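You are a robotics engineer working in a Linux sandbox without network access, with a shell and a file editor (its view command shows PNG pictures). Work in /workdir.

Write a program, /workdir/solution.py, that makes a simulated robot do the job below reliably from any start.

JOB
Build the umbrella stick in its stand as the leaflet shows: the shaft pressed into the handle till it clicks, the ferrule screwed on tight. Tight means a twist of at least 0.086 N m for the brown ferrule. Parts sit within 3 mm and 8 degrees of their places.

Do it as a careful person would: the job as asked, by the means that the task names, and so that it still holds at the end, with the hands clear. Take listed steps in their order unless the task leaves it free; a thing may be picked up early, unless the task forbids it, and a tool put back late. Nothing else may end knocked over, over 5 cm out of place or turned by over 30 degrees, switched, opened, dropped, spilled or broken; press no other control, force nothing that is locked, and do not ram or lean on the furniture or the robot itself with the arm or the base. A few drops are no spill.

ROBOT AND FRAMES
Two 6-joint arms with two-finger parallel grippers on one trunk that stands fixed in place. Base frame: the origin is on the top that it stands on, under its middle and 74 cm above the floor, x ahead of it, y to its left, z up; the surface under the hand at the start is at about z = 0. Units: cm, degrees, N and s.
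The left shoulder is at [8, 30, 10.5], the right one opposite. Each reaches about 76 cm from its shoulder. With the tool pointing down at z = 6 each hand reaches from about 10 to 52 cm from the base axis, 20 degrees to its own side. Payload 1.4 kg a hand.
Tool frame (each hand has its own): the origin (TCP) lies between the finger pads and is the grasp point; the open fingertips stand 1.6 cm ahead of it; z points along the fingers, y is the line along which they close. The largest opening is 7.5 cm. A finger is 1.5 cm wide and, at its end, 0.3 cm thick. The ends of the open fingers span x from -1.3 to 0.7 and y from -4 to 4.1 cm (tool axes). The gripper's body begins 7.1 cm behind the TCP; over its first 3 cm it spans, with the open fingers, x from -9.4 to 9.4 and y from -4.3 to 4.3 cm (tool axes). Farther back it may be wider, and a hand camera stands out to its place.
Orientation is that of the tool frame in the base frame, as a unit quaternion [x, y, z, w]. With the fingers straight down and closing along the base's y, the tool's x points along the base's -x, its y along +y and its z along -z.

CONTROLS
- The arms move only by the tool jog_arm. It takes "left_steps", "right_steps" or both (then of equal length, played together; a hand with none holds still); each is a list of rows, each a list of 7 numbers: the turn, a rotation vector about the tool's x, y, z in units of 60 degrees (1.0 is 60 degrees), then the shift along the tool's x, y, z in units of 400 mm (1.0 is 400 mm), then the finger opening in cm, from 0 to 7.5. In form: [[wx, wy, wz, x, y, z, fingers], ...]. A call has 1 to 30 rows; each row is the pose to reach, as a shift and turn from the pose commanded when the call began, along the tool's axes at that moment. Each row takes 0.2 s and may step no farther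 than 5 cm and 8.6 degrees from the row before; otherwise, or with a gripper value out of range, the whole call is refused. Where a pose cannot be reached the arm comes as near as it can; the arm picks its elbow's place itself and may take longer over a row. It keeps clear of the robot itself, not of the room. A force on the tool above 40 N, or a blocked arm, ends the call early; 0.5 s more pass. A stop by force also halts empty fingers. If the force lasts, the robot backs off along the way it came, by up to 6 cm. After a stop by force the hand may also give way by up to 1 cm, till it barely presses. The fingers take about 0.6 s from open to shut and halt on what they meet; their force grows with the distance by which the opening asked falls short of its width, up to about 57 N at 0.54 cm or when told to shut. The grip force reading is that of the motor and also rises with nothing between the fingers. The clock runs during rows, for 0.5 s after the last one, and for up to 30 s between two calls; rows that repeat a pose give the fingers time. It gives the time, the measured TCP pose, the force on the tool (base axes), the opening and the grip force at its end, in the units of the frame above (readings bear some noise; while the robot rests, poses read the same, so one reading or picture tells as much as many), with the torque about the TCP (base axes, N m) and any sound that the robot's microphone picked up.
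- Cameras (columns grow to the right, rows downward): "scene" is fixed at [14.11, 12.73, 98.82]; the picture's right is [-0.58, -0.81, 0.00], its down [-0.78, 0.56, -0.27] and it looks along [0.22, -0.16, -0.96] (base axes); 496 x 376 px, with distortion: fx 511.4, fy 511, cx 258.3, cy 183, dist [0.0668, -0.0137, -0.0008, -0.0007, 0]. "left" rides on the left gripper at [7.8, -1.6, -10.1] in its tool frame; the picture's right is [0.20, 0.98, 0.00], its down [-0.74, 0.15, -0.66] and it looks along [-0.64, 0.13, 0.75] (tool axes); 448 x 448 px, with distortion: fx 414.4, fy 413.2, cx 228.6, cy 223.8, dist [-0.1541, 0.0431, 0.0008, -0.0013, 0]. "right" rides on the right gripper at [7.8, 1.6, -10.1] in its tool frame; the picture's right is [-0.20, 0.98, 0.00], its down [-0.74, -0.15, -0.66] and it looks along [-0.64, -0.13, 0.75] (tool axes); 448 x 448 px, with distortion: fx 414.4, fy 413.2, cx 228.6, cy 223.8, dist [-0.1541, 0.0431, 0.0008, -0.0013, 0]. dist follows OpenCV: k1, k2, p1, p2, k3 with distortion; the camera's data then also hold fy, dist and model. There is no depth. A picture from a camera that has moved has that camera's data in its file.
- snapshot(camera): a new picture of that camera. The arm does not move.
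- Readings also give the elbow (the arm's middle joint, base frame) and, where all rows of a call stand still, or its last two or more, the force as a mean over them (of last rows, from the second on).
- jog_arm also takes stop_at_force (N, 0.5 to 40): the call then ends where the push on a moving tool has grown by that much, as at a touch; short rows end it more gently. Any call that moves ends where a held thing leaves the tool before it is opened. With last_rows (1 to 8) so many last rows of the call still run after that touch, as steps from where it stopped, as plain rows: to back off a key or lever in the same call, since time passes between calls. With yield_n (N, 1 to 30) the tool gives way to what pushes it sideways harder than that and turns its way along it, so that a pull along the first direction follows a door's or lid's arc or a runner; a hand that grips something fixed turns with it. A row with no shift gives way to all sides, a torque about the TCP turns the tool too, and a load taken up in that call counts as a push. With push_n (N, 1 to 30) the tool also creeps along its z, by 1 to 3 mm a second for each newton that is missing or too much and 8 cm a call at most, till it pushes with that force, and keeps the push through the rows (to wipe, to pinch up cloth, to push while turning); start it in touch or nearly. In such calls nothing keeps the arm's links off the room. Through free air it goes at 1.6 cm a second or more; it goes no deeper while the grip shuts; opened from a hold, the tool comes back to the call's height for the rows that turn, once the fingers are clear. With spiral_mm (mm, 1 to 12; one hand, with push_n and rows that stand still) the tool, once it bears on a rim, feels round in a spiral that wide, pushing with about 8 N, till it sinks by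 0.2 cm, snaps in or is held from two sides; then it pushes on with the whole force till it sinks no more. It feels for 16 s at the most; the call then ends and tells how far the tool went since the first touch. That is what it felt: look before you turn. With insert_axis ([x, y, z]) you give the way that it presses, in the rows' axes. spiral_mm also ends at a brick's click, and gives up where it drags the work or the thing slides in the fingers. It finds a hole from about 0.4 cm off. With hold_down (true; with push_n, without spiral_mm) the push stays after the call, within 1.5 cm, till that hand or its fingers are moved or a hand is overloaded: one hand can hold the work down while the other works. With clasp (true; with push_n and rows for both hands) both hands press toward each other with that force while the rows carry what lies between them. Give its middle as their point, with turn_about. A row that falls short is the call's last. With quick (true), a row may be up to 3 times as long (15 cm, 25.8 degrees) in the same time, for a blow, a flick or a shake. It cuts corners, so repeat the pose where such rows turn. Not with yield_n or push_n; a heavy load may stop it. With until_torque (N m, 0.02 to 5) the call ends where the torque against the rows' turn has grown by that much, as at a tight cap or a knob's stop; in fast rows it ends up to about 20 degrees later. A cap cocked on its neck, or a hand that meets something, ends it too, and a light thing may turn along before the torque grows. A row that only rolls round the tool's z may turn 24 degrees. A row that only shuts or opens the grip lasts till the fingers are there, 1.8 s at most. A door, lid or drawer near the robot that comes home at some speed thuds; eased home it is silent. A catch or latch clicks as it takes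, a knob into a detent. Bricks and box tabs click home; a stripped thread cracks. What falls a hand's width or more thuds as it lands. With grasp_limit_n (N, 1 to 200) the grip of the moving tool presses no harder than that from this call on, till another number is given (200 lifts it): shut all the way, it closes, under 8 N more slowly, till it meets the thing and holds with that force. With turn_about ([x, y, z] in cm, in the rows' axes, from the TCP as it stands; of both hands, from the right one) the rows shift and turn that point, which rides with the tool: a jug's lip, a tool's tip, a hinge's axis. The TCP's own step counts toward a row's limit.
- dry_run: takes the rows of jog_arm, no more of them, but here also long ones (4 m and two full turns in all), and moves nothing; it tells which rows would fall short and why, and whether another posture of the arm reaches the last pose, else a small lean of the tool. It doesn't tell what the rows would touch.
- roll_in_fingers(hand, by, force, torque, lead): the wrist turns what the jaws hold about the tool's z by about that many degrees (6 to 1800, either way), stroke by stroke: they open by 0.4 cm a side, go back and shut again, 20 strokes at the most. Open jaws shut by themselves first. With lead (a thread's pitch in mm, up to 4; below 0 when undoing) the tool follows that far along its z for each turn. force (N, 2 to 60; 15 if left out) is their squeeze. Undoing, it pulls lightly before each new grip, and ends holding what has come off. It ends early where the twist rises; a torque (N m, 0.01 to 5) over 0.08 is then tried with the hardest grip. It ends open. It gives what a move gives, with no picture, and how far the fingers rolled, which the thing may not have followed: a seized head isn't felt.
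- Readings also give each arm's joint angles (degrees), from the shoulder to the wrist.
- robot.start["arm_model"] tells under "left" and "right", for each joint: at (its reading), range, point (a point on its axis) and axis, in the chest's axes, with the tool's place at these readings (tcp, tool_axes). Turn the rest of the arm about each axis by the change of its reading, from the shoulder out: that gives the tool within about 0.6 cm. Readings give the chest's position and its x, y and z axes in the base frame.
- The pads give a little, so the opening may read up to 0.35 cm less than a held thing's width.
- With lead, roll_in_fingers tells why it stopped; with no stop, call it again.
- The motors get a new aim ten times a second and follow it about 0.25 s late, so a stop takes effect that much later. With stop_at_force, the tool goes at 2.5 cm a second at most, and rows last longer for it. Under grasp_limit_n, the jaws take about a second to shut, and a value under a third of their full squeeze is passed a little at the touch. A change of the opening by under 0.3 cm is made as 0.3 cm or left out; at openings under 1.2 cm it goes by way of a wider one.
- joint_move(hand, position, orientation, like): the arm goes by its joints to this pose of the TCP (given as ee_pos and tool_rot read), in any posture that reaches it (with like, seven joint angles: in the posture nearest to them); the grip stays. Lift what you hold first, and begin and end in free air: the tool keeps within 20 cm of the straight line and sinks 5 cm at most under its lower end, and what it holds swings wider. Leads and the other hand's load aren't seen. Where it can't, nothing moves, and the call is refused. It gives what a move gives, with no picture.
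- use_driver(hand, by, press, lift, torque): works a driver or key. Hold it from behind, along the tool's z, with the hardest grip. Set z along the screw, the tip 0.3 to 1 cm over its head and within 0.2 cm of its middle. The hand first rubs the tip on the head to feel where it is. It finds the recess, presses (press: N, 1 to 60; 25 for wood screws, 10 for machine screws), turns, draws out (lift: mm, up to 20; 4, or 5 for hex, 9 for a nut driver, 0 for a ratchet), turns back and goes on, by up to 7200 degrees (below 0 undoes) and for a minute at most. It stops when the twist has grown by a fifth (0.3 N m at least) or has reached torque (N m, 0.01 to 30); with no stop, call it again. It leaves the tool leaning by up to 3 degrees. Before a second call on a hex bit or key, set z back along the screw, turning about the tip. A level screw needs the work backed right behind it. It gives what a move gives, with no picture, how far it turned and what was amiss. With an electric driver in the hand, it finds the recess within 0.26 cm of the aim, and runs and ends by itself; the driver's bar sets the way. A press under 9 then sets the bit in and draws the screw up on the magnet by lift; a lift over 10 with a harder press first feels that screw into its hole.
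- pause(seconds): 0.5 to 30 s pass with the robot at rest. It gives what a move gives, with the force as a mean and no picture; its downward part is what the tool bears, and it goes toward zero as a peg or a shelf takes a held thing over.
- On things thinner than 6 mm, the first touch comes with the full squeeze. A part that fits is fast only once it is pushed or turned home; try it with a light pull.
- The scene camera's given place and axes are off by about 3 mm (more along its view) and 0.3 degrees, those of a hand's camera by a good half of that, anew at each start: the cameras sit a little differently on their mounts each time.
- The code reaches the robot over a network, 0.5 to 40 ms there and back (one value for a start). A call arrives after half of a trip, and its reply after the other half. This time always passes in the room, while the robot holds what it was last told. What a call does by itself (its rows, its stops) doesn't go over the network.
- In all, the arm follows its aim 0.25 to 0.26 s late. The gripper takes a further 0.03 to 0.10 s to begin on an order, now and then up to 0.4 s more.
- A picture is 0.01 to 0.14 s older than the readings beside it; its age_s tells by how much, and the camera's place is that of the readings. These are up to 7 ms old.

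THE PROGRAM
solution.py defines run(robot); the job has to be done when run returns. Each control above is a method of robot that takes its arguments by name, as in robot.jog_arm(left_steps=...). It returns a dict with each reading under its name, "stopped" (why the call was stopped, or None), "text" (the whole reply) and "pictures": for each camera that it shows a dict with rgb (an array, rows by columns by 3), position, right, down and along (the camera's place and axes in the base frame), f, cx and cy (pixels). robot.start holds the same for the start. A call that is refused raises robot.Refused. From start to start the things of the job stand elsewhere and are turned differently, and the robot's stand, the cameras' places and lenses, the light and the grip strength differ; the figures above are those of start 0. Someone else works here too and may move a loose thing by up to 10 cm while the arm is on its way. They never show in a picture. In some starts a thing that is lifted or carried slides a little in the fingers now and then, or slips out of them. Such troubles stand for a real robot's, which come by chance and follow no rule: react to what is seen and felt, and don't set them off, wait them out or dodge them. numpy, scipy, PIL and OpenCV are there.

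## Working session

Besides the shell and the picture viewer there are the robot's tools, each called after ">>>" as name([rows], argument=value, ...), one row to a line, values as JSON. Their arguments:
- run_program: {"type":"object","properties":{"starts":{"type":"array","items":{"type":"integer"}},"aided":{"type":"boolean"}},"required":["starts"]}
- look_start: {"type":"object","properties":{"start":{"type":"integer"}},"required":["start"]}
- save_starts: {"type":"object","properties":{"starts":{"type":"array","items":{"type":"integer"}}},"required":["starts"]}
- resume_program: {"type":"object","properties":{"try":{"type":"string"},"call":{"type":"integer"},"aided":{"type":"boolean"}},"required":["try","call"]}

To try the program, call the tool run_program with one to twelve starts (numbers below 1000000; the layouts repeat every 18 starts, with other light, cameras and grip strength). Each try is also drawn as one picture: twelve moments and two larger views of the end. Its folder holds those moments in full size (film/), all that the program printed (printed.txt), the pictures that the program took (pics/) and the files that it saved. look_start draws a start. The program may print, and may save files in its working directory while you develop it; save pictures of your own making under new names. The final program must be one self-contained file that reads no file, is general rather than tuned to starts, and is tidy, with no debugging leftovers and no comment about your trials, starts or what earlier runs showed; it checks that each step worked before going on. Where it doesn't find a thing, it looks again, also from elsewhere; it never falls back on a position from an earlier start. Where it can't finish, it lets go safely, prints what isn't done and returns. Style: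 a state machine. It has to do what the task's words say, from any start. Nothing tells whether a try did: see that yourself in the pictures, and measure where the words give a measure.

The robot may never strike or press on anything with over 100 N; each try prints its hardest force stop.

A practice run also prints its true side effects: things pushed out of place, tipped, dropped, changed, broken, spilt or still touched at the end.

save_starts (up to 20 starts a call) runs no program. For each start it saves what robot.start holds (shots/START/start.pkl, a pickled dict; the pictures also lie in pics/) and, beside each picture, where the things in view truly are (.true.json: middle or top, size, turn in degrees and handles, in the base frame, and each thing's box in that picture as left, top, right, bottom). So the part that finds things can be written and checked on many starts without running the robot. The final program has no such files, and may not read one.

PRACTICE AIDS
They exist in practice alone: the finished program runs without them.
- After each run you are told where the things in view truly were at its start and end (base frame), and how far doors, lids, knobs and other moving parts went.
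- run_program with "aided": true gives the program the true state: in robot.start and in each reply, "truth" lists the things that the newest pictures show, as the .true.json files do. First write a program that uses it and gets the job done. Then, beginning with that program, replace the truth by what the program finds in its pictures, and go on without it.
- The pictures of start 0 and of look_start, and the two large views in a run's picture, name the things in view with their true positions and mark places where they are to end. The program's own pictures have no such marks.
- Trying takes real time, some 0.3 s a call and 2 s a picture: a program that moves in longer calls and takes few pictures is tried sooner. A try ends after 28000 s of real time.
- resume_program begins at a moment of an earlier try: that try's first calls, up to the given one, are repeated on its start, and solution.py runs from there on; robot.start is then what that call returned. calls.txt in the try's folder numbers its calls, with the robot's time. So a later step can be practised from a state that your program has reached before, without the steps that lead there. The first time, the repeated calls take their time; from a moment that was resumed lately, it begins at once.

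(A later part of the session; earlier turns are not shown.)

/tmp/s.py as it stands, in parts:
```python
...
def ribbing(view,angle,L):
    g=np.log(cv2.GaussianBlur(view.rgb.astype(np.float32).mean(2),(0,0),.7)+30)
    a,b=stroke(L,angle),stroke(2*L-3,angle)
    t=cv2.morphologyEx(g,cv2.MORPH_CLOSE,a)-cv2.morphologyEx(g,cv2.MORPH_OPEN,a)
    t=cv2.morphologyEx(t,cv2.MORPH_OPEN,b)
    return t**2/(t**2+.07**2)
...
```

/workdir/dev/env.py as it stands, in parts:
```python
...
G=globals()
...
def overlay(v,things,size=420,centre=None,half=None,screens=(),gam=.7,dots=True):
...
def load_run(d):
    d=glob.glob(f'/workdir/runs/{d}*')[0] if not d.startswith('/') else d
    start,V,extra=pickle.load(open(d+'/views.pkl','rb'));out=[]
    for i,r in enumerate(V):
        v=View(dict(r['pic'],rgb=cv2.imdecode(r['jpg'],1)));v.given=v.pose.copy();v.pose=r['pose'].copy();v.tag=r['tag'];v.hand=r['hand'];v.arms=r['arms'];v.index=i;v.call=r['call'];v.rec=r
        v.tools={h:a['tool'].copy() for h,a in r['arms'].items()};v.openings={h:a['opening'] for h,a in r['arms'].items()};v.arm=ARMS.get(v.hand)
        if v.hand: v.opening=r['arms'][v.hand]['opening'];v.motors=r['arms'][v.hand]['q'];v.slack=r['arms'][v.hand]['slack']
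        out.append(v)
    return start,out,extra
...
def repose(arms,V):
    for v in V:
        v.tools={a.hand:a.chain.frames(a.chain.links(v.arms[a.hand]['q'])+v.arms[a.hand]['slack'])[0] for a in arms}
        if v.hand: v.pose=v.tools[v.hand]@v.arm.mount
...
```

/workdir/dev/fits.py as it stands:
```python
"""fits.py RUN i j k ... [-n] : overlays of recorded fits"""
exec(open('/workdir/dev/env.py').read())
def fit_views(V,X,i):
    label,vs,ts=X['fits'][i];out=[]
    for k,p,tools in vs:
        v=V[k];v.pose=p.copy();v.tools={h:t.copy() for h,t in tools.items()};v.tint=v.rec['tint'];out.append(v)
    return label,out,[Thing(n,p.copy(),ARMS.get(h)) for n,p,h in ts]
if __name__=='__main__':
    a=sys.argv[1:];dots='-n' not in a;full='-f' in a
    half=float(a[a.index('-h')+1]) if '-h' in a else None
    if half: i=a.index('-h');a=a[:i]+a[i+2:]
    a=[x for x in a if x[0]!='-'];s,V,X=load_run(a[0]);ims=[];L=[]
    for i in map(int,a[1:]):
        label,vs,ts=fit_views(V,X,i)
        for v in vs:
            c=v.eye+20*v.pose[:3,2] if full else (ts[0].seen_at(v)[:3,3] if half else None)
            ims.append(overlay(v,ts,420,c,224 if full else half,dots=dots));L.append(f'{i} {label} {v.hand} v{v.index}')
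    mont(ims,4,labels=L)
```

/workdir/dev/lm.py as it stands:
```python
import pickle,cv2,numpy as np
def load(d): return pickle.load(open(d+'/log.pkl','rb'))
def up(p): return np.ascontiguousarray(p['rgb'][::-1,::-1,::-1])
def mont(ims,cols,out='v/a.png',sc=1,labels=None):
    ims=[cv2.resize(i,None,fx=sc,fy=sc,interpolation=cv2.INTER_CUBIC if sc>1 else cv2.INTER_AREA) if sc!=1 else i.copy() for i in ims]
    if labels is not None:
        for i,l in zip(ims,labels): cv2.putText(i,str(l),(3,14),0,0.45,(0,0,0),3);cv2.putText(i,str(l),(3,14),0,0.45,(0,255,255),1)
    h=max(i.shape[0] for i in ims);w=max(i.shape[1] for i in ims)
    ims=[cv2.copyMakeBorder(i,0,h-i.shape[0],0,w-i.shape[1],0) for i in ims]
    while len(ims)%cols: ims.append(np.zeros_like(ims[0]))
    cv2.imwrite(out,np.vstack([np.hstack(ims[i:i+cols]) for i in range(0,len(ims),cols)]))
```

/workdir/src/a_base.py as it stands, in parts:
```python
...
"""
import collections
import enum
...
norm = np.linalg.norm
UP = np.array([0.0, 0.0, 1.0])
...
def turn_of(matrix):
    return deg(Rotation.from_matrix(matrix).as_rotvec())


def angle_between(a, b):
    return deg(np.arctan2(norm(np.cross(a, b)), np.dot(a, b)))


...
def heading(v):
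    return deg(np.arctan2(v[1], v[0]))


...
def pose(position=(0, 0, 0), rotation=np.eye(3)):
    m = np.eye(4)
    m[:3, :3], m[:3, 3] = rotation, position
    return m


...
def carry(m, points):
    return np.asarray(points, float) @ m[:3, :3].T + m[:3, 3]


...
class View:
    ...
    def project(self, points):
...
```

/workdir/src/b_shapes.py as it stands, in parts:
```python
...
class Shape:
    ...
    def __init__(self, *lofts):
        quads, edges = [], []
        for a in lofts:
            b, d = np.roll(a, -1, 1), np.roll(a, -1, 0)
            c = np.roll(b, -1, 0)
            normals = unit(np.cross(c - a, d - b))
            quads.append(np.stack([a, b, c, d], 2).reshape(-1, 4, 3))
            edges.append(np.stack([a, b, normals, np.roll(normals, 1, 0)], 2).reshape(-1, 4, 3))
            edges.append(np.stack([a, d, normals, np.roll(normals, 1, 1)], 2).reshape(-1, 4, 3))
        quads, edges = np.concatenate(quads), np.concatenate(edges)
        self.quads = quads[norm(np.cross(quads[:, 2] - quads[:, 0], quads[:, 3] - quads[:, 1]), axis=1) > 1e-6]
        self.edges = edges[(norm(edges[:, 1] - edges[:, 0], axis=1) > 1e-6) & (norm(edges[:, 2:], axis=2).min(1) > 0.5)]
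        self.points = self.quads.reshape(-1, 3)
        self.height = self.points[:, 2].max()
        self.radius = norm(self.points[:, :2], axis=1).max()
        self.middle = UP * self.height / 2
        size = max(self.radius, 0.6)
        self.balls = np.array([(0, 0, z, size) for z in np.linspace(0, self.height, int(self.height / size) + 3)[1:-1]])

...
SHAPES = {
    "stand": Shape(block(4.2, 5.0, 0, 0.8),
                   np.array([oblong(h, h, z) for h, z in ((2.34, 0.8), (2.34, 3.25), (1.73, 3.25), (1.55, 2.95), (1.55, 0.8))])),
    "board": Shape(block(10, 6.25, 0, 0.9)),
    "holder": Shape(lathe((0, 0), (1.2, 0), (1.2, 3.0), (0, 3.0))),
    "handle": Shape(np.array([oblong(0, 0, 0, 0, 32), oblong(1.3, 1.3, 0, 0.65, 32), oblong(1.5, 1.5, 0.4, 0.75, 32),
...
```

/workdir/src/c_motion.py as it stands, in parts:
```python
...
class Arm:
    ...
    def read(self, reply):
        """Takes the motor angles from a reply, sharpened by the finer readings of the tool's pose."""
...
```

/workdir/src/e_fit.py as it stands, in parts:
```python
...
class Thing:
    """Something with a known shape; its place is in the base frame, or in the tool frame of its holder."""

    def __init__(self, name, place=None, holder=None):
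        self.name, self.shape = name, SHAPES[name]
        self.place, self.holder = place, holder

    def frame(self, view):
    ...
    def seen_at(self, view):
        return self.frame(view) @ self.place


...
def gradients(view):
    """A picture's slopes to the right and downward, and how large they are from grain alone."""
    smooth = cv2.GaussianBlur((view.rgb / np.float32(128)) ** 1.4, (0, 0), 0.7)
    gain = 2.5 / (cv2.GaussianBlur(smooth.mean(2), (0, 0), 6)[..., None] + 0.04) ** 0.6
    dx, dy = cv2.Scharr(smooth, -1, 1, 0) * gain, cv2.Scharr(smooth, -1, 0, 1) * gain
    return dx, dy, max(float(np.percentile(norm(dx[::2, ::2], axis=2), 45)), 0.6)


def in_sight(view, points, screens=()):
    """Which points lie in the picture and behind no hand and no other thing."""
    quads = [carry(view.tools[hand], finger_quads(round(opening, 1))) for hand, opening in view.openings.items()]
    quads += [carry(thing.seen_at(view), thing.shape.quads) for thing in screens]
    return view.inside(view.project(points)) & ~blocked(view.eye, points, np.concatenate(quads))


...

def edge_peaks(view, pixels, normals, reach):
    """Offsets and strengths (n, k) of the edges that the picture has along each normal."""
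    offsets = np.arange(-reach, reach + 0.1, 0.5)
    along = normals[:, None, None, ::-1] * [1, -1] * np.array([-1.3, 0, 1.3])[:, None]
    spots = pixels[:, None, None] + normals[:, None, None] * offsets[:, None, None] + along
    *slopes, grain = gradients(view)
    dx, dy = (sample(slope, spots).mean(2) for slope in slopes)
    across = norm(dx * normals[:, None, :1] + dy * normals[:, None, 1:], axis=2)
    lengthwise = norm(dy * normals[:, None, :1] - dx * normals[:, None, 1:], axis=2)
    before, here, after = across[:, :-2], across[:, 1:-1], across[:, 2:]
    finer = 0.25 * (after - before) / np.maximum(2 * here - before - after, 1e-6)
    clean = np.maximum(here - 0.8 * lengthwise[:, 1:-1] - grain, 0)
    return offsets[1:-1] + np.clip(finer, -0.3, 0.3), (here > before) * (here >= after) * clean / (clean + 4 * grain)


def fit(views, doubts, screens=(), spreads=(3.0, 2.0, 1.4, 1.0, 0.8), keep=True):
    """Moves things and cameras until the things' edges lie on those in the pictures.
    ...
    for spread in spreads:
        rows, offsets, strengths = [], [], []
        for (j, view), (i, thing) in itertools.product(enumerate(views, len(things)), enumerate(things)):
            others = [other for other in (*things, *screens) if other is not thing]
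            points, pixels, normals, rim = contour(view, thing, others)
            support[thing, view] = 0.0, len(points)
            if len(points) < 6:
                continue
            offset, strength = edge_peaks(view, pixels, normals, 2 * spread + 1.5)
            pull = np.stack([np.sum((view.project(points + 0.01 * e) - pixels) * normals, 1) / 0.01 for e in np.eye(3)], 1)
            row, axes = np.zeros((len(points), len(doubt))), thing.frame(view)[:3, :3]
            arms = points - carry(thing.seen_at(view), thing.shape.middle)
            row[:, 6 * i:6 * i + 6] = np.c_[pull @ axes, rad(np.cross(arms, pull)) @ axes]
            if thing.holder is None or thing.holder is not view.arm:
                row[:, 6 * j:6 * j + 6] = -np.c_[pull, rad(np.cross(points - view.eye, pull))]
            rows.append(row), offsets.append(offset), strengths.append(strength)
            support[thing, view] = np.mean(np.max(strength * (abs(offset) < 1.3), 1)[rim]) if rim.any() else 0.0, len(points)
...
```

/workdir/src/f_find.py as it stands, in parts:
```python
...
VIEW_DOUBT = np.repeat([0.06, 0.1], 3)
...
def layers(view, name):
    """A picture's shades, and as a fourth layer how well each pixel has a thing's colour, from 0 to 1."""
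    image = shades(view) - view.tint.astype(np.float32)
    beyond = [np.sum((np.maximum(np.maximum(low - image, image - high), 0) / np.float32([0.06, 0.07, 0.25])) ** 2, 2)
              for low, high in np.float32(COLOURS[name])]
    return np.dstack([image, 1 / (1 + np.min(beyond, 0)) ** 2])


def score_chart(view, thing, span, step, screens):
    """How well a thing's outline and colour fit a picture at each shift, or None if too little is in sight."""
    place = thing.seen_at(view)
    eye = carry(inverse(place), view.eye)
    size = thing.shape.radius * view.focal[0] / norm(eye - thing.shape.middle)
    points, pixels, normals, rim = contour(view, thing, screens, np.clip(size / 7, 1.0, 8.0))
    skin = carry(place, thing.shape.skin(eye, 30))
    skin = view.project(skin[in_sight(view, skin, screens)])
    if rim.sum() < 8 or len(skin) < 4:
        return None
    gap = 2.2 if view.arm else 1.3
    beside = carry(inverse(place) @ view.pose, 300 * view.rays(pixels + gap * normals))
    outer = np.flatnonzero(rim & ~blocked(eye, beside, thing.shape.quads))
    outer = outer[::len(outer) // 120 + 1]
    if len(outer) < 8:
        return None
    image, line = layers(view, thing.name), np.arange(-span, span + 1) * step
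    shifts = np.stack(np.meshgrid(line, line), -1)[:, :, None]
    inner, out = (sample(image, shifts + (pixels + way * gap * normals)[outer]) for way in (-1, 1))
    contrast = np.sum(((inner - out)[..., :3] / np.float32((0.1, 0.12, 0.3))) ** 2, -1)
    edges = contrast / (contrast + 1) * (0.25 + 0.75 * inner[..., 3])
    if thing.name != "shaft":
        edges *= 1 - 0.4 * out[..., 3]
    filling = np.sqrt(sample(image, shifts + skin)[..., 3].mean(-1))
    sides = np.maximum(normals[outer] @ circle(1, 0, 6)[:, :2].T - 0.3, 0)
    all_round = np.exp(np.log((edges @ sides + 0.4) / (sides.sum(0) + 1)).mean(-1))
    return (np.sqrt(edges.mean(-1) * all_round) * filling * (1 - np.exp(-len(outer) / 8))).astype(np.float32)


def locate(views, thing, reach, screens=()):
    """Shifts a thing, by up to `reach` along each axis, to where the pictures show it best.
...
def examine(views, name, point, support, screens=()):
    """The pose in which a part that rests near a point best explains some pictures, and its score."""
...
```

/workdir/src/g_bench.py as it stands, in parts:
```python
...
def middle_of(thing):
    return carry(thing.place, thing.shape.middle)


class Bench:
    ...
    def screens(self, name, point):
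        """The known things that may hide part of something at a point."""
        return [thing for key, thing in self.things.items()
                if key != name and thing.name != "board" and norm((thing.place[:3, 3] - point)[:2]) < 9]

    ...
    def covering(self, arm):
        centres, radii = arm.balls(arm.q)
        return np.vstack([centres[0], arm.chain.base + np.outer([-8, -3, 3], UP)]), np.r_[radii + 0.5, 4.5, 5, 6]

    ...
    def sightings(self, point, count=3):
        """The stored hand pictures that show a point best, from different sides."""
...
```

View /workdir/v/a.png

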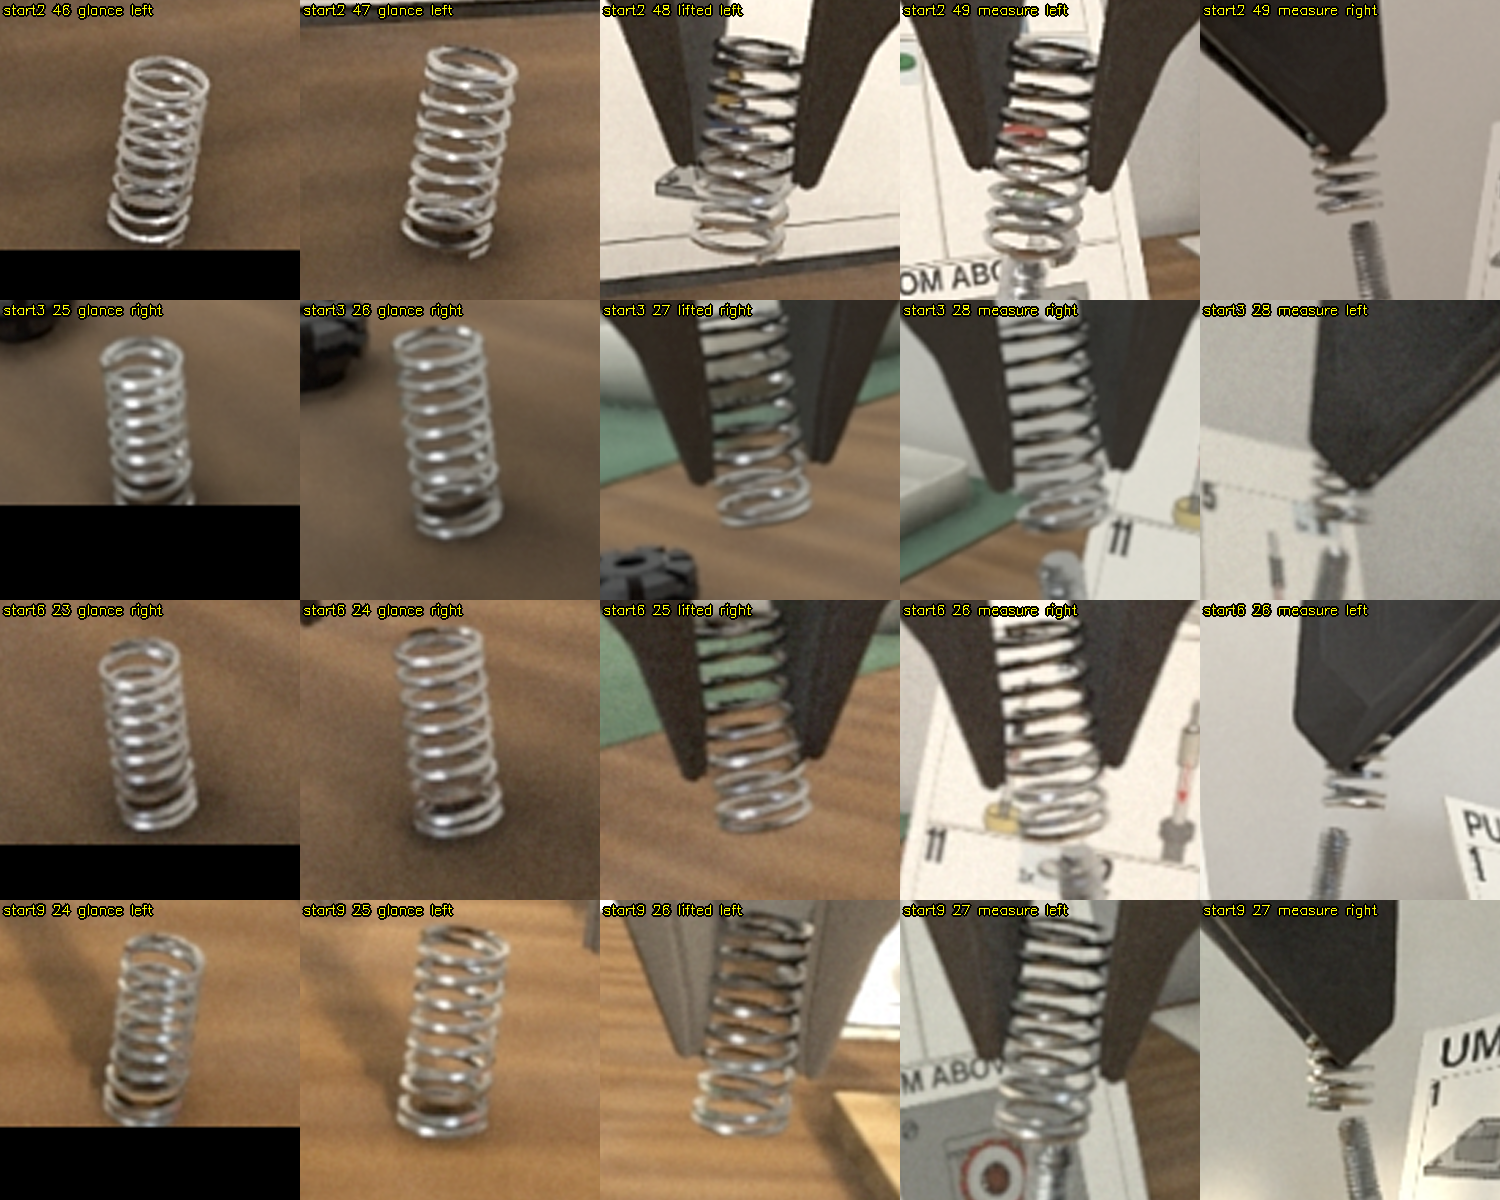

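```bash
cd /workdir; cp -r src /tmp/src_ctx3; python3 - <<'E'
import re
def sub(f,a,b,n=1):
    s=open(f).read();assert a in s,(f,a);open(f,'w').write(s.replace(a,b,n))
sub('src/b_shapes.py','        quads, edges = [], []\n','        self.lofts, quads, edges = lofts, [], []\n')
sub('src/e_fit.py','''    def __init__(self, name, place=None, holder=None):
        self.name, self.shape = name, SHAPES[name]
        self.place, self.holder = place, holder
''','''    def __init__(self, name, place, holder=None, shape=None):
        self.name, self.shape = name, shape or SHAPES[name]
        self.place, self.holder = place, holder

    def at(self, place):
        return Thing(self.name, place, self.holder, self.shape)
''')
sub('src/f_find.py','''def score_chart(''','''def ribbing(view, thing):
    """How much each pixel of a hand picture looks like the turns of a coil about a thing's axis, from 0 to 1."""
    place, size = thing.seen_at(view), (view.width, view.height)
    foot, top = view.project(carry(place, [0 * UP, UP]))
    length = int(np.clip(0.4 * norm(top - foot), 4, 20)) // 2 * 2 + 1
    level = cv2.getRotationMatrix2D(tuple(foot), heading(top - foot), 1.0)
    grey = np.log(cv2.GaussianBlur(view.rgb.astype(np.float32).mean(2), (0, 0), 0.7) + 30)
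    grey = cv2.warpAffine(grey, level, size, borderMode=cv2.BORDER_REPLICATE)
    swing_of_grey = cv2.morphologyEx(grey, cv2.MORPH_CLOSE, np.ones((1, length))) - cv2.morphologyEx(grey, cv2.MORPH_OPEN, np.ones((1, length)))
    lasting = cv2.morphologyEx(swing_of_grey, cv2.MORPH_OPEN, np.ones((1, 2 * length - 1))) ** 2
    return cv2.warpAffine(lasting / (lasting + 0.006), level, size, flags=cv2.WARP_INVERSE_MAP | cv2.INTER_LINEAR)


def looks(view, thing):
    """The layers by which a thing is known: the spring goes by its ribs, the sleeve by having none."""
    if not view.arm or thing.name not in ("spring", "sleeve"):
        return layers(view, thing.name)
    ribs = ribbing(view, thing)[..., None]
    return ribs * np.float32([0.25, 0, 0, 1]) if thing.name == "spring" else layers(view, "sleeve") * (1 - ribs * np.float32([0, 0, 0, 1]))


def score_chart(''')
sub('src/f_find.py','image, line = layers(view, thing.name),','image, line = looks(view, thing),')
E
cat > /tmp/b.py <<'E'
exec(open('/workdir/dev/fits.py').read().split("if __name__")[0])
import copy
ims=[];L=[]
for d,nm in(('014_start2','sleeve'),('014_start3','spring'),('014_start6','spring'),('014_start9','spring')):
    s,V,X=load_run(d);I=[i for i,f in enumerate(X['fits']) if f[2][0][0]==nm]
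    l,vs,ts=fit_views(V,X,I[2]);first=ts[0].place
    for i in I[:7]:
        l,vs,ts=fit_views(V,X,i);T={t['name']:t for t in vs[0].rec['truth']}
        t=Thing('spring',first if l=='measure' else ts[0].place,ts[0].holder);scr=ts[1:]
        sl=locate(vs,Thing('sleeve',t.place,t.holder),(.45,.15,.45),scr)[0]
        sc=locate(vs,t,(.6,.15,.45),scr)[0];sc2=locate(vs,t,(.1,.05,.1),scr)[0]
        o=''
        if l=='measure':
            c=carry(t.seen_at(vs[0]),t.shape.middle);tg=ts[1].place;ax=tg[:3,3]+tg[:3,2]*17.5
            sh=T.get('short shaft');sp=T.get('buffer spring')
            o=(c-ax)[:2],np.array(sp['centre'][:2])-sh['centre'][:2] if sp and sh else None,sp and sp['tilt']
        print(d,i,l,'%.2f %.2f sleeve %.2f'%(sc,sc2,sl),t.place[:3,3]-first[:3,3] if t.holder else '',o)
        if i in (I[1],I[3],I[4]):
          for v in vs:
            w=copy.copy(v);w.rgb=np.dstack([(255*ribbing(v,t)).astype(np.uint8)]*3)//2+v.rgb//2
            ims.append(overlay(w,[t]+scr,300,carry(t.seen_at(v),UP*1.),45,gam=1));L.append(f'{d[4:]} {i} {l} {v.hand}')
mont(ims,5,labels=L)
E
python3 /tmp/b.py
```

```text
014_start2 46 glance 0.36 0.31 sleeve 0.14  
014_start2 47 glance 0.43 0.45 sleeve 0.08  
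014_start2 48 lifted 0.38 0.43 sleeve 0.10 [0.24 0.   0.32] 
014_start2 49 measure 0.37 0.38 sleeve 0.10 [0.39 0.   0.  ] (array([-0.18,  0.1 ]), array([-0.1,  0. ]), 3)
014_start2 50 measure 0.36 0.36 sleeve 0.09 [ 0.33 -0.07  0.03] (array([-0.29,  0.05]), array([-0.3,  0.1]), 3)
014_start2 51 measure 0.38 0.33 sleeve 0.08 [ 0.36 -0.08  0.03] (array([-0.17,  0.14]), array([-0.1,  0.3]), 2)
014_start2 52 measure 0.38 0.37 sleeve 0.09 [0.3 0.  0.1] (array([-0.06,  0.14]), array([0. , 0.3]), 2)
014_start3 25 glance 0.12 0.00 sleeve 0.36  
014_start3 26 glance 0.30 0.28 sleeve 0.15  
014_start3 27 lifted 0.16 0.18 sleeve 0.12 [-0.15 -0.12 -0.06] 
014_start3 28 measure 0.15 0.14 sleeve 0.16 [ 0.06 -0.08 -0.16] (array([ 0.23, -0.  ]), array([0.3, 0. ]), 7)
014_start3 29 measure 0.20 0.25 sleeve 0.13 [-0.25 -0.12  0.19] (array([0.18, 0.13]), array([0.1, 0. ]), 1)
014_start3 30 measure 0.15 0.18 sleeve 0.11 [-0.06 -0.1  -0.1 ] (array([-0.01, -0.17]), array([0.1, 0. ]), 3)
014_start3 31 measure 0.17 0.20 sleeve 0.15 [-0.03 -0.08 -0.13] (array([-0.01, -0.07]), array([0.3, 0.1]), 2)
014_start6 23 glance 0.16 0.19 sleeve 0.22  
014_start6 24 glance 0.38 0.38 sleeve 0.11  
014_start6 25 lifted 0.38 0.46 sleeve 0.08 [-0.12 -0.02  0.03] 
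014_start6 26 measure 0.23 0.24 sleeve 0.10 [ 0.09 -0.03 -0.23] (array([-0.15,  0.06]), array([-0.2,  0.1]), 6)
014_start6 27 measure 0.21 0.21 sleeve 0.11 [ 0.06  0.15 -0.13] (array([-0.23, -0.07]), array([-0.1, -0.2]), 3)
014_start6 28 measure 0.23 0.25 sleeve 0.10 [-0.06  0.   -0.1 ] (array([ 0.02, -0.03]), array([-0.1, -0.1]), 6)
014_start6 29 measure 0.25 0.25 sleeve 0.11 [-0.03  0.   -0.13] (array([ 0.01, -0.03]), array([ 0. , -0.1]), 7)
014_start9 24 glance 0.16 0.08 sleeve 0.20  
014_start9 25 glance 0.27 0.26 sleeve 0.09  
014_start9 26 lifted 0.26 0.24 sleeve 0.11 [-0.09 -0.1   0.06] 
014_start9 27 measure 0.27 0.28 sleeve 0.11 [-0.09  0.07  0.1 ] (array([0.2 , 0.04]), array([0.1, 0.1]), 9)
014_start9 28 measure 0.28 0.28 sleeve 0.11 [ 0.06  0.05 -0.1 ] (array([-0.19,  0.22]), array([-0.2,  0.2]), 10)
014_start9 29 measure 0.23 0.23 sleeve 0.10 [ 0.15  0.03 -0.22] (array([-0.3 ,  0.41]), array([-0.3,  0.3]), 9)
014_start9 30 measure 0.21 0.22 sleeve 0.11 [ 0.27  0.   -0.35] (array([-0.66,  0.65]), array([-0.6,  0.6]), 11)
```

View /workdir/v/a.png

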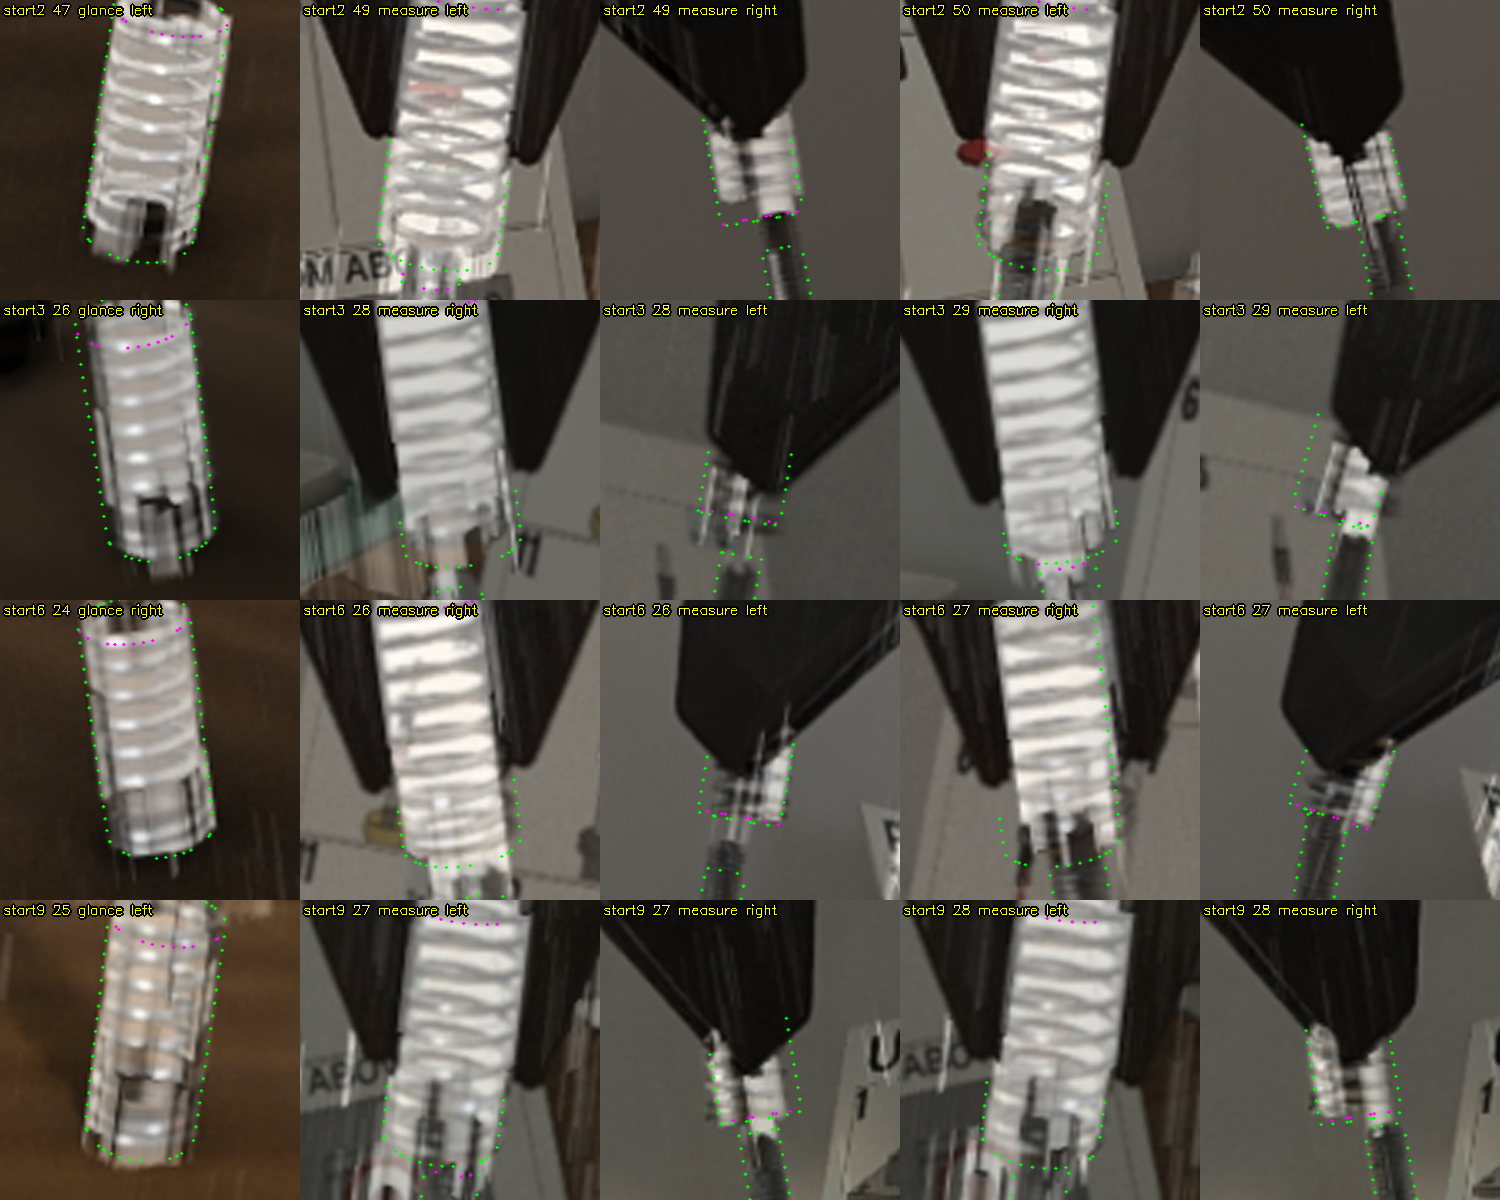

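```bash
cd /workdir; python3 - <<'E'
s=open('src/f_find.py').read()
a=s.index('def ribbing');b=s.index('def looks')
s=s[:a]+'''def ribbing(view, thing):
    """How much each pixel of a hand picture looks like the turns of a coil about a thing's axis, from 0 to 1."""
    foot, top = view.project(carry(thing.seen_at(view), [0 * UP, UP]))
    size, length = (view.width, view.height), int(np.clip(0.4 * norm(top - foot), 4, 20)) // 2 * 2 + 1
    level = cv2.getRotationMatrix2D(tuple(foot), heading(top - foot), 1.0)
    grey = np.log(cv2.GaussianBlur(view.rgb.astype(np.float32).mean(2), (0, 0), 0.7) + 30)
    slope = cv2.Sobel(cv2.warpAffine(grey, level, size, borderMode=cv2.BORDER_REPLICATE), -1, 1, 0) / 8
    rises, falls = (cv2.dilate(np.maximum(way * slope, 0), np.ones((1, length))) for way in (1, -1))
    ribs = cv2.erode(np.minimum(rises, falls), np.ones((1, length - 2))) ** 2
    ribs /= ribs + max(0.012 ** 2, 9 * np.percentile(slope ** 2, 60))
    return cv2.warpAffine(ribs, level, size, flags=cv2.WARP_INVERSE_MAP | cv2.INTER_LINEAR)


'''+s[b:]
open('src/f_find.py','w').write(s)
E
python3 /tmp/b.py
```

```text
014_start2 46 glance 0.51 0.51 sleeve 0.06  
014_start2 47 glance 0.52 0.55 sleeve 0.05  
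014_start2 48 lifted 0.58 0.58 sleeve 0.07 [0.24 0.   0.29] 
014_start2 49 measure 0.38 0.45 sleeve 0.08 [0.36 0.   0.06] (array([-0.13,  0.06]), array([-0.1,  0. ]), 3)
014_start2 50 measure 0.40 0.40 sleeve 0.08 [ 0.27 -0.02 -0.03] (array([-0.26,  0.08]), array([-0.3,  0.1]), 3)
014_start2 51 measure 0.42 0.42 sleeve 0.07 [ 0.21  0.   -0.13] (array([-0.11,  0.19]), array([-0.1,  0.3]), 2)
014_start2 52 measure 0.42 0.44 sleeve 0.07 [ 0.18  0.   -0.03] (array([-0.06,  0.13]), array([0. , 0.3]), 2)
014_start3 25 glance 0.16 0.01 sleeve 0.30  
014_start3 26 glance 0.48 0.48 sleeve 0.10  
014_start3 27 lifted 0.38 0.43 sleeve 0.05 [-0.18 -0.12  0.03] 
014_start3 28 measure 0.27 0.33 sleeve 0.11 [ 0.06 -0.1  -0.19] (array([ 0.23, -0.03]), array([0.3, 0. ]), 7)
014_start3 29 measure 0.34 0.36 sleeve 0.11 [-0.06 -0.05 -0.03] (array([-0.06, -0.04]), array([0.1, 0. ]), 1)
014_start3 30 measure 0.33 0.35 sleeve 0.09 [-0.24 -0.1  -0.19] (array([ 0.02, -0.14]), array([0.1, 0. ]), 3)
014_start3 31 measure 0.31 0.34 sleeve 0.12 [-0.21 -0.1  -0.16] (array([ 0.08, -0.  ]), array([0.3, 0.1]), 2)
014_start6 23 glance 0.39 0.37 sleeve 0.15  
014_start6 24 glance 0.46 0.50 sleeve 0.08  
014_start6 25 lifted 0.42 0.40 sleeve 0.06 [-0.03 -0.05 -0.29] 
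014_start6 26 measure 0.36 0.34 sleeve 0.07 [ 0.08 -0.05 -0.32] (array([-0.17,  0.01]), array([-0.2,  0.1]), 6)
014_start6 27 measure 0.43 0.45 sleeve 0.08 [ 0.    0.   -0.26] (array([-0.16, -0.21]), array([-0.1, -0.2]), 3)
014_start6 28 measure 0.34 0.35 sleeve 0.08 [ 0.   -0.03 -0.19] (array([-0.03, -0.14]), array([-0.1, -0.1]), 6)
014_start6 29 measure 0.33 0.36 sleeve 0.07 [ 0.03 -0.08 -0.13] (array([ 0.04, -0.11]), array([ 0. , -0.1]), 7)
014_start9 24 glance 0.27 0.10 sleeve 0.14  
014_start9 25 glance 0.52 0.55 sleeve 0.07  
014_start9 26 lifted 0.27 0.28 sleeve 0.08 [ 0.    0.05 -0.03] 
014_start9 27 measure 0.32 0.34 sleeve 0.08 [0.   0.02 0.06] (array([0.1 , 0.08]), array([0.1, 0.1]), 9)
014_start9 28 measure 0.36 0.39 sleeve 0.08 [ 0.12  0.02 -0.16] (array([-0.27,  0.26]), array([-0.2,  0.2]), 10)
014_start9 29 measure 0.35 0.38 sleeve 0.09 [ 0.11 -0.03 -0.35] (array([-0.37,  0.39]), array([-0.3,  0.3]), 9)
014_start9 30 measure 0.30 0.30 sleeve 0.09 [ 0.27  0.   -0.39] (array([-0.68,  0.66]), array([-0.6,  0.6]), 11)
```

View /workdir/v/a.png

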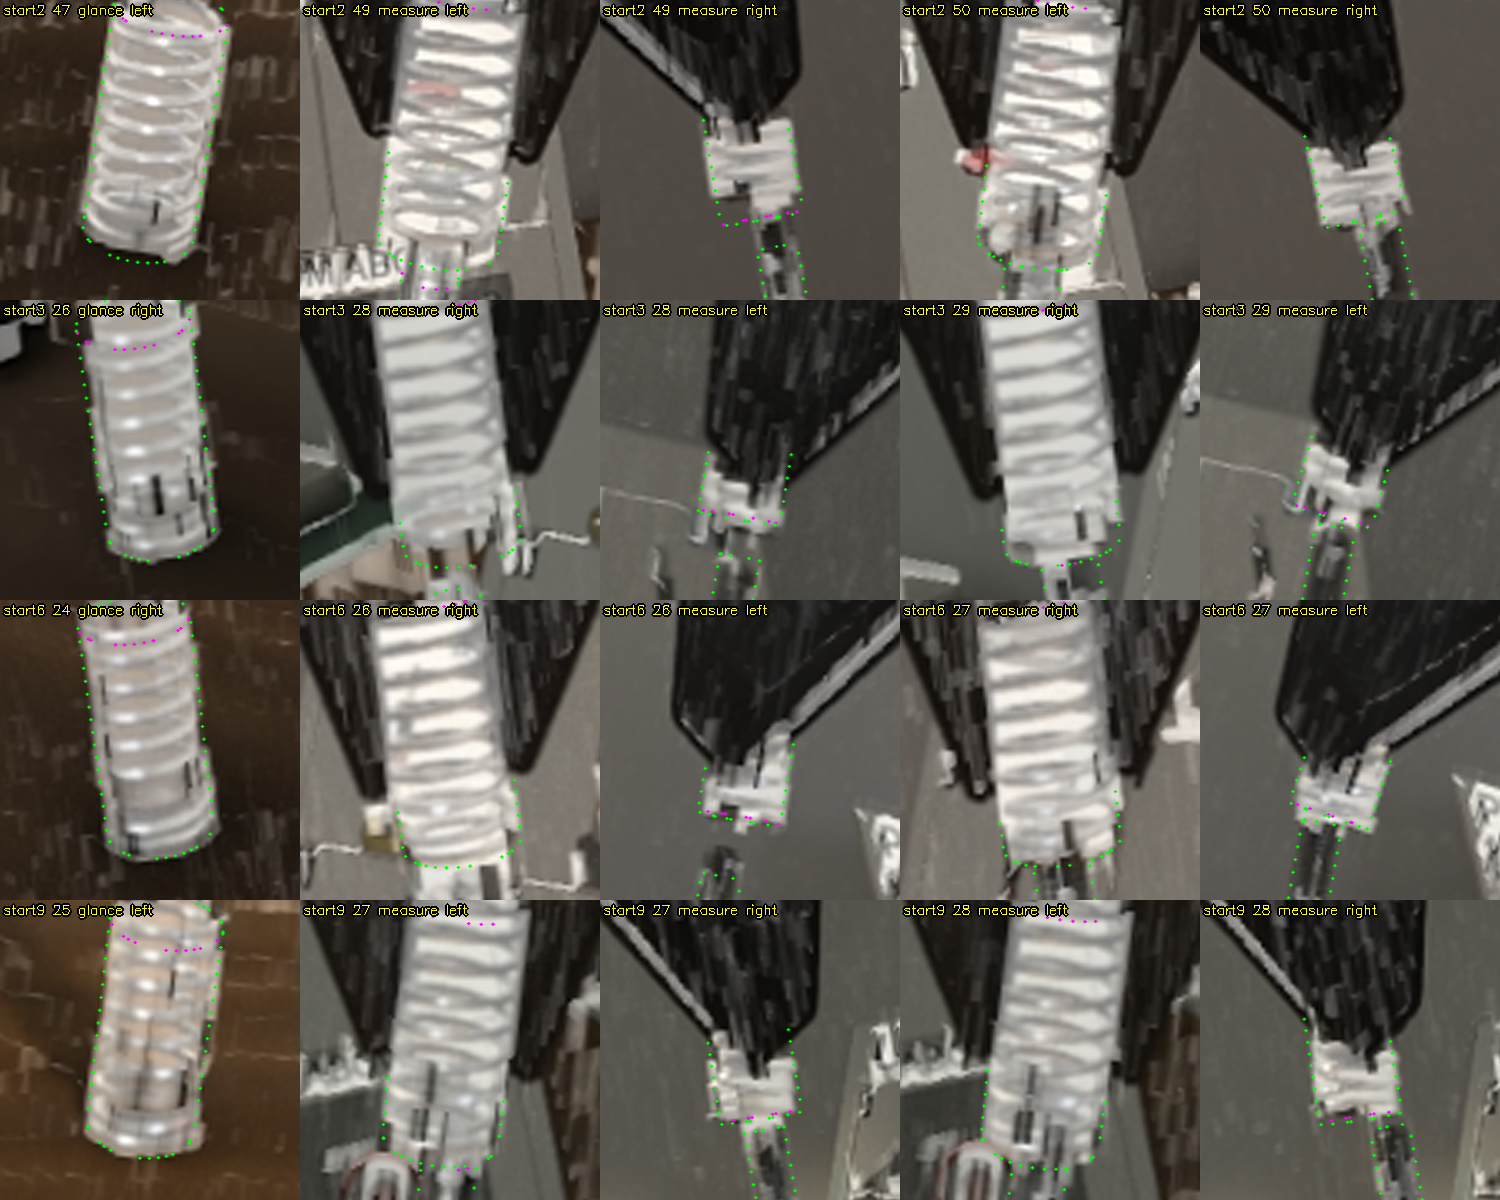

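```bash
cd /workdir; cat > dev/ed.py <<'E'
def sub(f,a,b,n=1):
    f='/workdir/src/'+f if '/' not in f else f;s=open(f).read();assert a in s,(f,a);open(f,'w').write(s.replace(a,b,n))
def cut(f,a,b,new=''):
    f='/workdir/src/'+f;s=open(f).read();i=s.index(a);j=s.index(b,i+1) if b else len(s);open(f,'w').write(s[:i]+new+s[j:]);return s[i:j]
E
python3 - <<'E'
exec(open('/workdir/dev/ed.py').read())
r=cut('f_find.py','def ribbing','def looks')
sub('e_fit.py','def in_sight',r+'def in_sight')
sub('e_fit.py','''def edge_peaks(view, pixels, normals, reach):
    """Offsets and strengths (n, k) of the edges that the picture has along each normal."""''','''def edge_peaks(view, thing, pixels, normals, reach):
    """Offsets and strengths (n, k) of the edges that the picture has along each normal of a thing."""''')
sub('e_fit.py','''    *slopes, grain = gradients(view)
''','''    *slopes, grain = gradients(view)
    if thing.name == "spring" and view.arm:
        ribs = cv2.GaussianBlur(ribbing(view, thing), (0, 0), 1.0)
        slopes, grain = [cv2.Scharr(ribs, -1, *way)[..., None] for way in ((1, 0), (0, 1))], 1.0
''')
sub('e_fit.py','edge_peaks(view, pixels, normals, 2','edge_peaks(view, thing, pixels, normals, 2')
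E
cat > /tmp/b.py <<'E'
exec(open('/workdir/dev/fits.py').read().split("if __name__")[0])
import copy
for d,nm in(('014_start2','sleeve'),('014_start3','spring'),('014_start6','spring'),('014_start9','spring')):
    s,V,X=load_run(d);I=[i for i,f in enumerate(X['fits']) if f[2][0][0]==nm]
    l,vs,ts=fit_views(V,X,I[2]);first=ts[0].place
    for i in I[3:8]:
        l,vs,ts=fit_views(V,X,i);T={t['name']:t for t in vs[0].rec['truth']}
        t=Thing('spring',first,ts[0].holder);scr=ts[1:]
        sc=locate(vs,t,(.6,.15,.45),scr)[0]
        su=fit(vs,{t:[.12,.05,.12,1,2.5,1],ts[1]:[.15,.15,.1,.5,.5,1],vs[1]:2*VIEW_DOUBT})
        P=t.seen_at(vs[0]);c=carry(P,t.shape.middle);tg=ts[1].place;ax=tg[:3,3]+tg[:3,2]*17.5
        sh=T.get('short shaft');sp=T.get('buffer spring')
        print(d,i,'%.2f'%sc,np.array([v[0] for v in su.values()]),t.place[:3,3]-first[:3,3],turn_of(t.place[:3,:3]@first[:3,:3].T)[1].round(1),(c-ax)[:2],np.array(sp['centre'][:2])-sh['centre'][:2] if sp and sh else None,round(angle_between(P[:3,2],UP)),sp and sp['tilt'])
    # survey views: spring against sleeve
    T={t['name']:t for t in s['truth']};H=[v for v in V if v.hand and v.tag.startswith('CALIB')]
    ck=sorted(glob.glob(f'/workdir/runs/{d}/ck_*PICK_handle*'))[0]
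E
python3 /tmp/b.py; grep -h -A8 "hints s[pl]" runs/014_start[23]/log.txt | cut -c1-200 | head -40
```

```text
014_start2 49 0.38 [0.43 0.61 0.31 0.76] [ 0.49 -0.01 -0.13] 10.2 [-0.08  0.  ] [-0.1  0. ] 11 3
014_start2 50 0.40 [0.24 0.64 0.41 0.77] [ 0.25 -0.01 -0.1 ] 1.7 [-0.24  0.06] [-0.3  0.1] 4 3
014_start2 51 0.42 [0.31 0.62 0.33 0.77] [ 0.12  0.   -0.03] -1.5 [-0.13  0.19] [-0.1  0.3] 6 2
014_start2 52 0.42 [0.32 0.68 0.4  0.84] [0.1  0.02 0.03] -0.5 [-0.08  0.15] [0.  0.3] 5 2
014_start2 53 0.42 [0.26 0.68 0.44 0.82] [0.1  0.03 0.1 ] 1.9 [0.   0.25] [-0.1  0.4] 3 2
014_start3 28 0.27 [0.17 0.79 0.38 0.66] [-0.01 -0.08 -0.17] 9.1 [0.26 0.08] [0.3 0. ] 9 7
014_start3 29 0.34 [0.29 0.74 0.27 0.69] [-0.02 -0.08 -0.15] 9.3 [0.02 0.02] [0.1 0. ] 3 1
014_start3 30 0.33 [0.2  0.71 0.29 0.63] [-0.18 -0.1  -0.14] 3.3 [ 0.04 -0.1 ] [0.1 0. ] 7 3
014_start3 31 0.31 [0.18 0.84 0.33 0.64] [-0.09 -0.09 -0.16] 6.4 [0.12 0.06] [0.3 0.1] 2 2
014_start3 32 0.34 [0.27 0.63 0.22 0.37] [-0.23 -0.11 -0.05] 3.6 [0.47 0.33] [0.4 0.4] 9 6
014_start6 26 0.36 [0.28 0.71 0.35 0.6 ] [ 0.11 -0.08 -0.13] 2.3 [-0.2 -0. ] [-0.2  0.1] 3 6
014_start6 27 0.43 [0.26 0.83 0.47 0.58] [-0.03 -0.05 -0.18] 4.0 [-0.12 -0.2 ] [-0.1 -0.2] 5 3
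014_start6 28 0.34 [0.14 0.79 0.36 0.57] [-0.05 -0.06 -0.27] 0.4 [-0.03 -0.16] [-0.1 -0.1] 11 6
014_start6 29 0.33 [0.15 0.74 0.32 0.58] [ 0.03 -0.09 -0.08] 0.4 [ 0.07 -0.08] [ 0.  -0.1] 13 7
014_start6 30 0.35 [0.2  0.84 0.29 0.66] [-0.03 -0.02 -0.28] 1.1 [ 0.04 -0.01] [0.2 0.1] 10 6
014_start9 27 0.32 [0.32 0.51 0.28 0.87] [ 0.02 -0.01  0.03] 1.2 [0.03 0.1 ] [0.1 0.1] 2 9
014_start9 28 0.36 [0.31 0.57 0.43 0.88] [ 0.14  0.02 -0.14] 4.4 [-0.24  0.21] [-0.2  0.2] 5 10
014_start9 29 0.35 [0.23 0.57 0.37 0.88] [ 0.14 -0.03 -0.33] 0.5 [-0.4   0.39] [-0.3  0.3] 1 9
014_start9 30 0.30 [0.19 0.56 0.35 0.86] [ 0.21 -0.02 -0.45] 0.7 [-0.68  0.64] [-0.6  0.6] 3 11
014_start9 31 0.31 [0.2  0.55 0.25 0.85] [ 0.24 -0.04 -0.46] 0.3 [-1.1   0.72] [-1.   0.6] 3 11
[59 132s] hints sleeve [(0.73, array([ 50., -21.])), (0.43, array([46.,  7.])), (0.2, array([38., 25.])), (0.16, array([45., 15.])), (0.13, array([ 25., -32.]))]
[64 149s]   verify sleeve [ 49.86 -21.01   1.1 ] 2 0.62 [ 49.55 -20.98   1.27] [-0.01  0.    1.  ]
[64 149s]   verify sleeve [46.04  7.46  1.1 ] 2 0.63 [46.21  7.53  1.19] [-0.05  0.06  1.  ]
[64 149s] hints spring [(0.71, array([ 50., -21.])), (0.25, array([38., 25.])), (0.19, array([42., 14.])), (0.18, array([46., 13.])), (0.17, array([45., 15.])), (0.16, array([ 25., -33.]))]
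[64 149s]   verify spring [ 49.78 -20.89   1.3 ] 2 0.53 [ 49.46 -21.05   1.39] [-0.12 -0.03  0.99]
[64 149s] == NEXT None
[64 149s] == PICK handle
[64 149s] grasp right True lean 38 world 38 az 29 room 3.17 open 4.7 [43.7  12.92 -0.16]
[66 155s] glance 0 0.81 [ 0.01 -0.01  0.01] [ 0.36 -0.38  2.27] [([43.3, 13.5, 2.8], 0, -150.0)]
[68 158s] glance 1 0.58 [0.04 0.04 0.11] [ 0.12  0.15 -0.14] [([43.3, 13.5, 2.8], 0, -150.0)]
[73 165s] gripped 2.96 21.8
[75 168s] lifted 2 2.96 0.61 [0. 0. 0.] [0. 0. 0.] [([43.4, 13.4, 8.0], 0, -149.0)]
--
[77 175s] hints sleeve [(0.78, array([45., -2.])), (0.74, array([31., 22.])), (0.25, array([47., 15.])), (0.15, array([ 26., -38.]))]
[79 180s]   verify sleeve [45.39 -2.1   1.1 ] 2 0.8 [45.41 -2.04  1.26] [-0.04  0.01  1.  ]
[79 180s]   verify sleeve [31.22 22.09  1.1 ] 2 0.65 [31.21 22.08  1.26] [-0. -0.  1.]
[79 180s] hints spring [(0.72, array([31., 22.])), (0.31, array([48., 15.])), (0.16, array([ 26., -38.])), (0.14, array([50., 20.])), (0.13, array([46., 22.])), (0.12, array([ 36., -33.]))]
[79 180s]   verify spring [31.09 22.1   1.3 ] 2 0.78 [31.15 22.06  1.25] [-0.07  0.01  1.  ]
[79 180s] == NEXT None
[79 180s] == PICK handle
[79 180s] grasp left True lean 38 world 39 az 8 room 2.50 open 4.7 [46.49 20.32 -0.08]
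[81 186s] glance 0 0.75 [-0.    0.21  0.08] [ 0.91 -1.01 -0.86] [([44.7, 22.8, 2.8], 0, -80.0)]
[83 189s] glance 1 0.72 [ 0.04 -0.04  0.05] [-0.08  1.54  1.  ] [([44.7, 22.8, 2.8], 0, -80.0)]
[88 196s] gripped 2.94 21.4
[90 199s] lifted 2 2.94 0.54 [0. 0. 0.] [0. 0. 0.] [([44.7, 22.9, 7.7], 0, -80.0)]
```

```bash
cd /workdir; cat >> dev/env.py <<'E'
class _U(pickle.Unpickler):
    def find_class(s,m,n): return G[n] if n in G and m.split('.')[0] not in('numpy','collections','builtins','copyreg') else super().find_class(m,n)
def load_job(d,pat='PICK_handle'):
    """job at a checkpoint, with the survey's pictures posed as the run had them"""
    s,V,X=load_run(d);f=sorted(glob.glob(glob.glob(f'/workdir/runs/{d}*')[0]+f'/ck_*{pat}*'))[0];job=_U(open(f,'rb')).load()[0];rig,b=job.rig,job.bench;A={a.hand:a for a in rig.arms}
    W=[v for v in V if v.call<=rig.calls]
    for v in W:
        v.arm=A.get(v.hand);v.tint=rig.tints[v.hand or 'scene']
    repose(rig.arms,W);b.views=[v for v in W if v.hand];b.scenes=[v for v in W if not v.hand];q=[a.q for a in rig.arms]
    for v in b.scenes:
        v.pose=rig.scene_error@v.given
        for a in rig.arms: a.q=v.arms[a.hand]['q']
        v.balls=[b.covering(a) for a in rig.arms]
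    for a,x in zip(rig.arms,q): a.q=x
    for t in b.things.values(): t.shape=SHAPES[t.name]
    return job,s,V,X
E
cat > /tmp/b.py <<'E'
exec(open('/workdir/dev/env.py').read())
import copy
ims=[];L=[]
for d in ('014_start2','014_start3','014_start6','014_start9'):
    job,s,V,X=load_job(d);b=job.bench
    for n in('spring','sleeve'):
        p=middle_of(b.things[n]);vs=b.sightings(p);o=[]
        for m in('spring','sleeve'):
            sc,t=examine(vs,m,p,b.support,b.screens(n,p));o.append('%s %.2f tilt %.0f'%(m,sc,angle_between(t.place[:3,2],UP)))
        print(d,n,len(vs),[round(norm(v.eye-p)) for v in vs],o)
        t=Thing('spring',pose(p-1.3*UP))
        for v in vs[:2]:
            w=copy.copy(v);w.rgb=np.dstack([(255*ribbing(v,t)).astype(np.uint8)]*3)
            ims+=[overlay(v,[t],180,p,35,dots=False),overlay(w,[t],180,p,35,gam=1,dots=False)]
mont(ims,8)
E
python3 /tmp/b.py
```

```text
014_start2 spring 2 [21, 22] ['spring 0.05 tilt 76', 'sleeve 0.54 tilt 1']
014_start2 sleeve 2 [29, 34] ['spring 0.24 tilt 10', 'sleeve 0.31 tilt 3']
014_start3 spring 2 [21, 26] ['spring 0.11 tilt 99', 'sleeve 0.50 tilt 1']
014_start3 sleeve 2 [22, 35] ['spring 0.10 tilt 99', 'sleeve 0.63 tilt 2']
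014_start6 spring 2 [22, 22] ['spring 0.18 tilt 74', 'sleeve 0.36 tilt 2']
014_start6 sleeve 3 [25, 25, 28] ['spring 0.03 tilt 3', 'sleeve 0.72 tilt 0']
014_start9 spring 2 [22, 25] ['spring 0.19 tilt 74', 'sleeve 0.30 tilt 5']
014_start9 sleeve 2 [22, 22] ['spring 0.05 tilt 69', 'sleeve 0.68 tilt 1']
```

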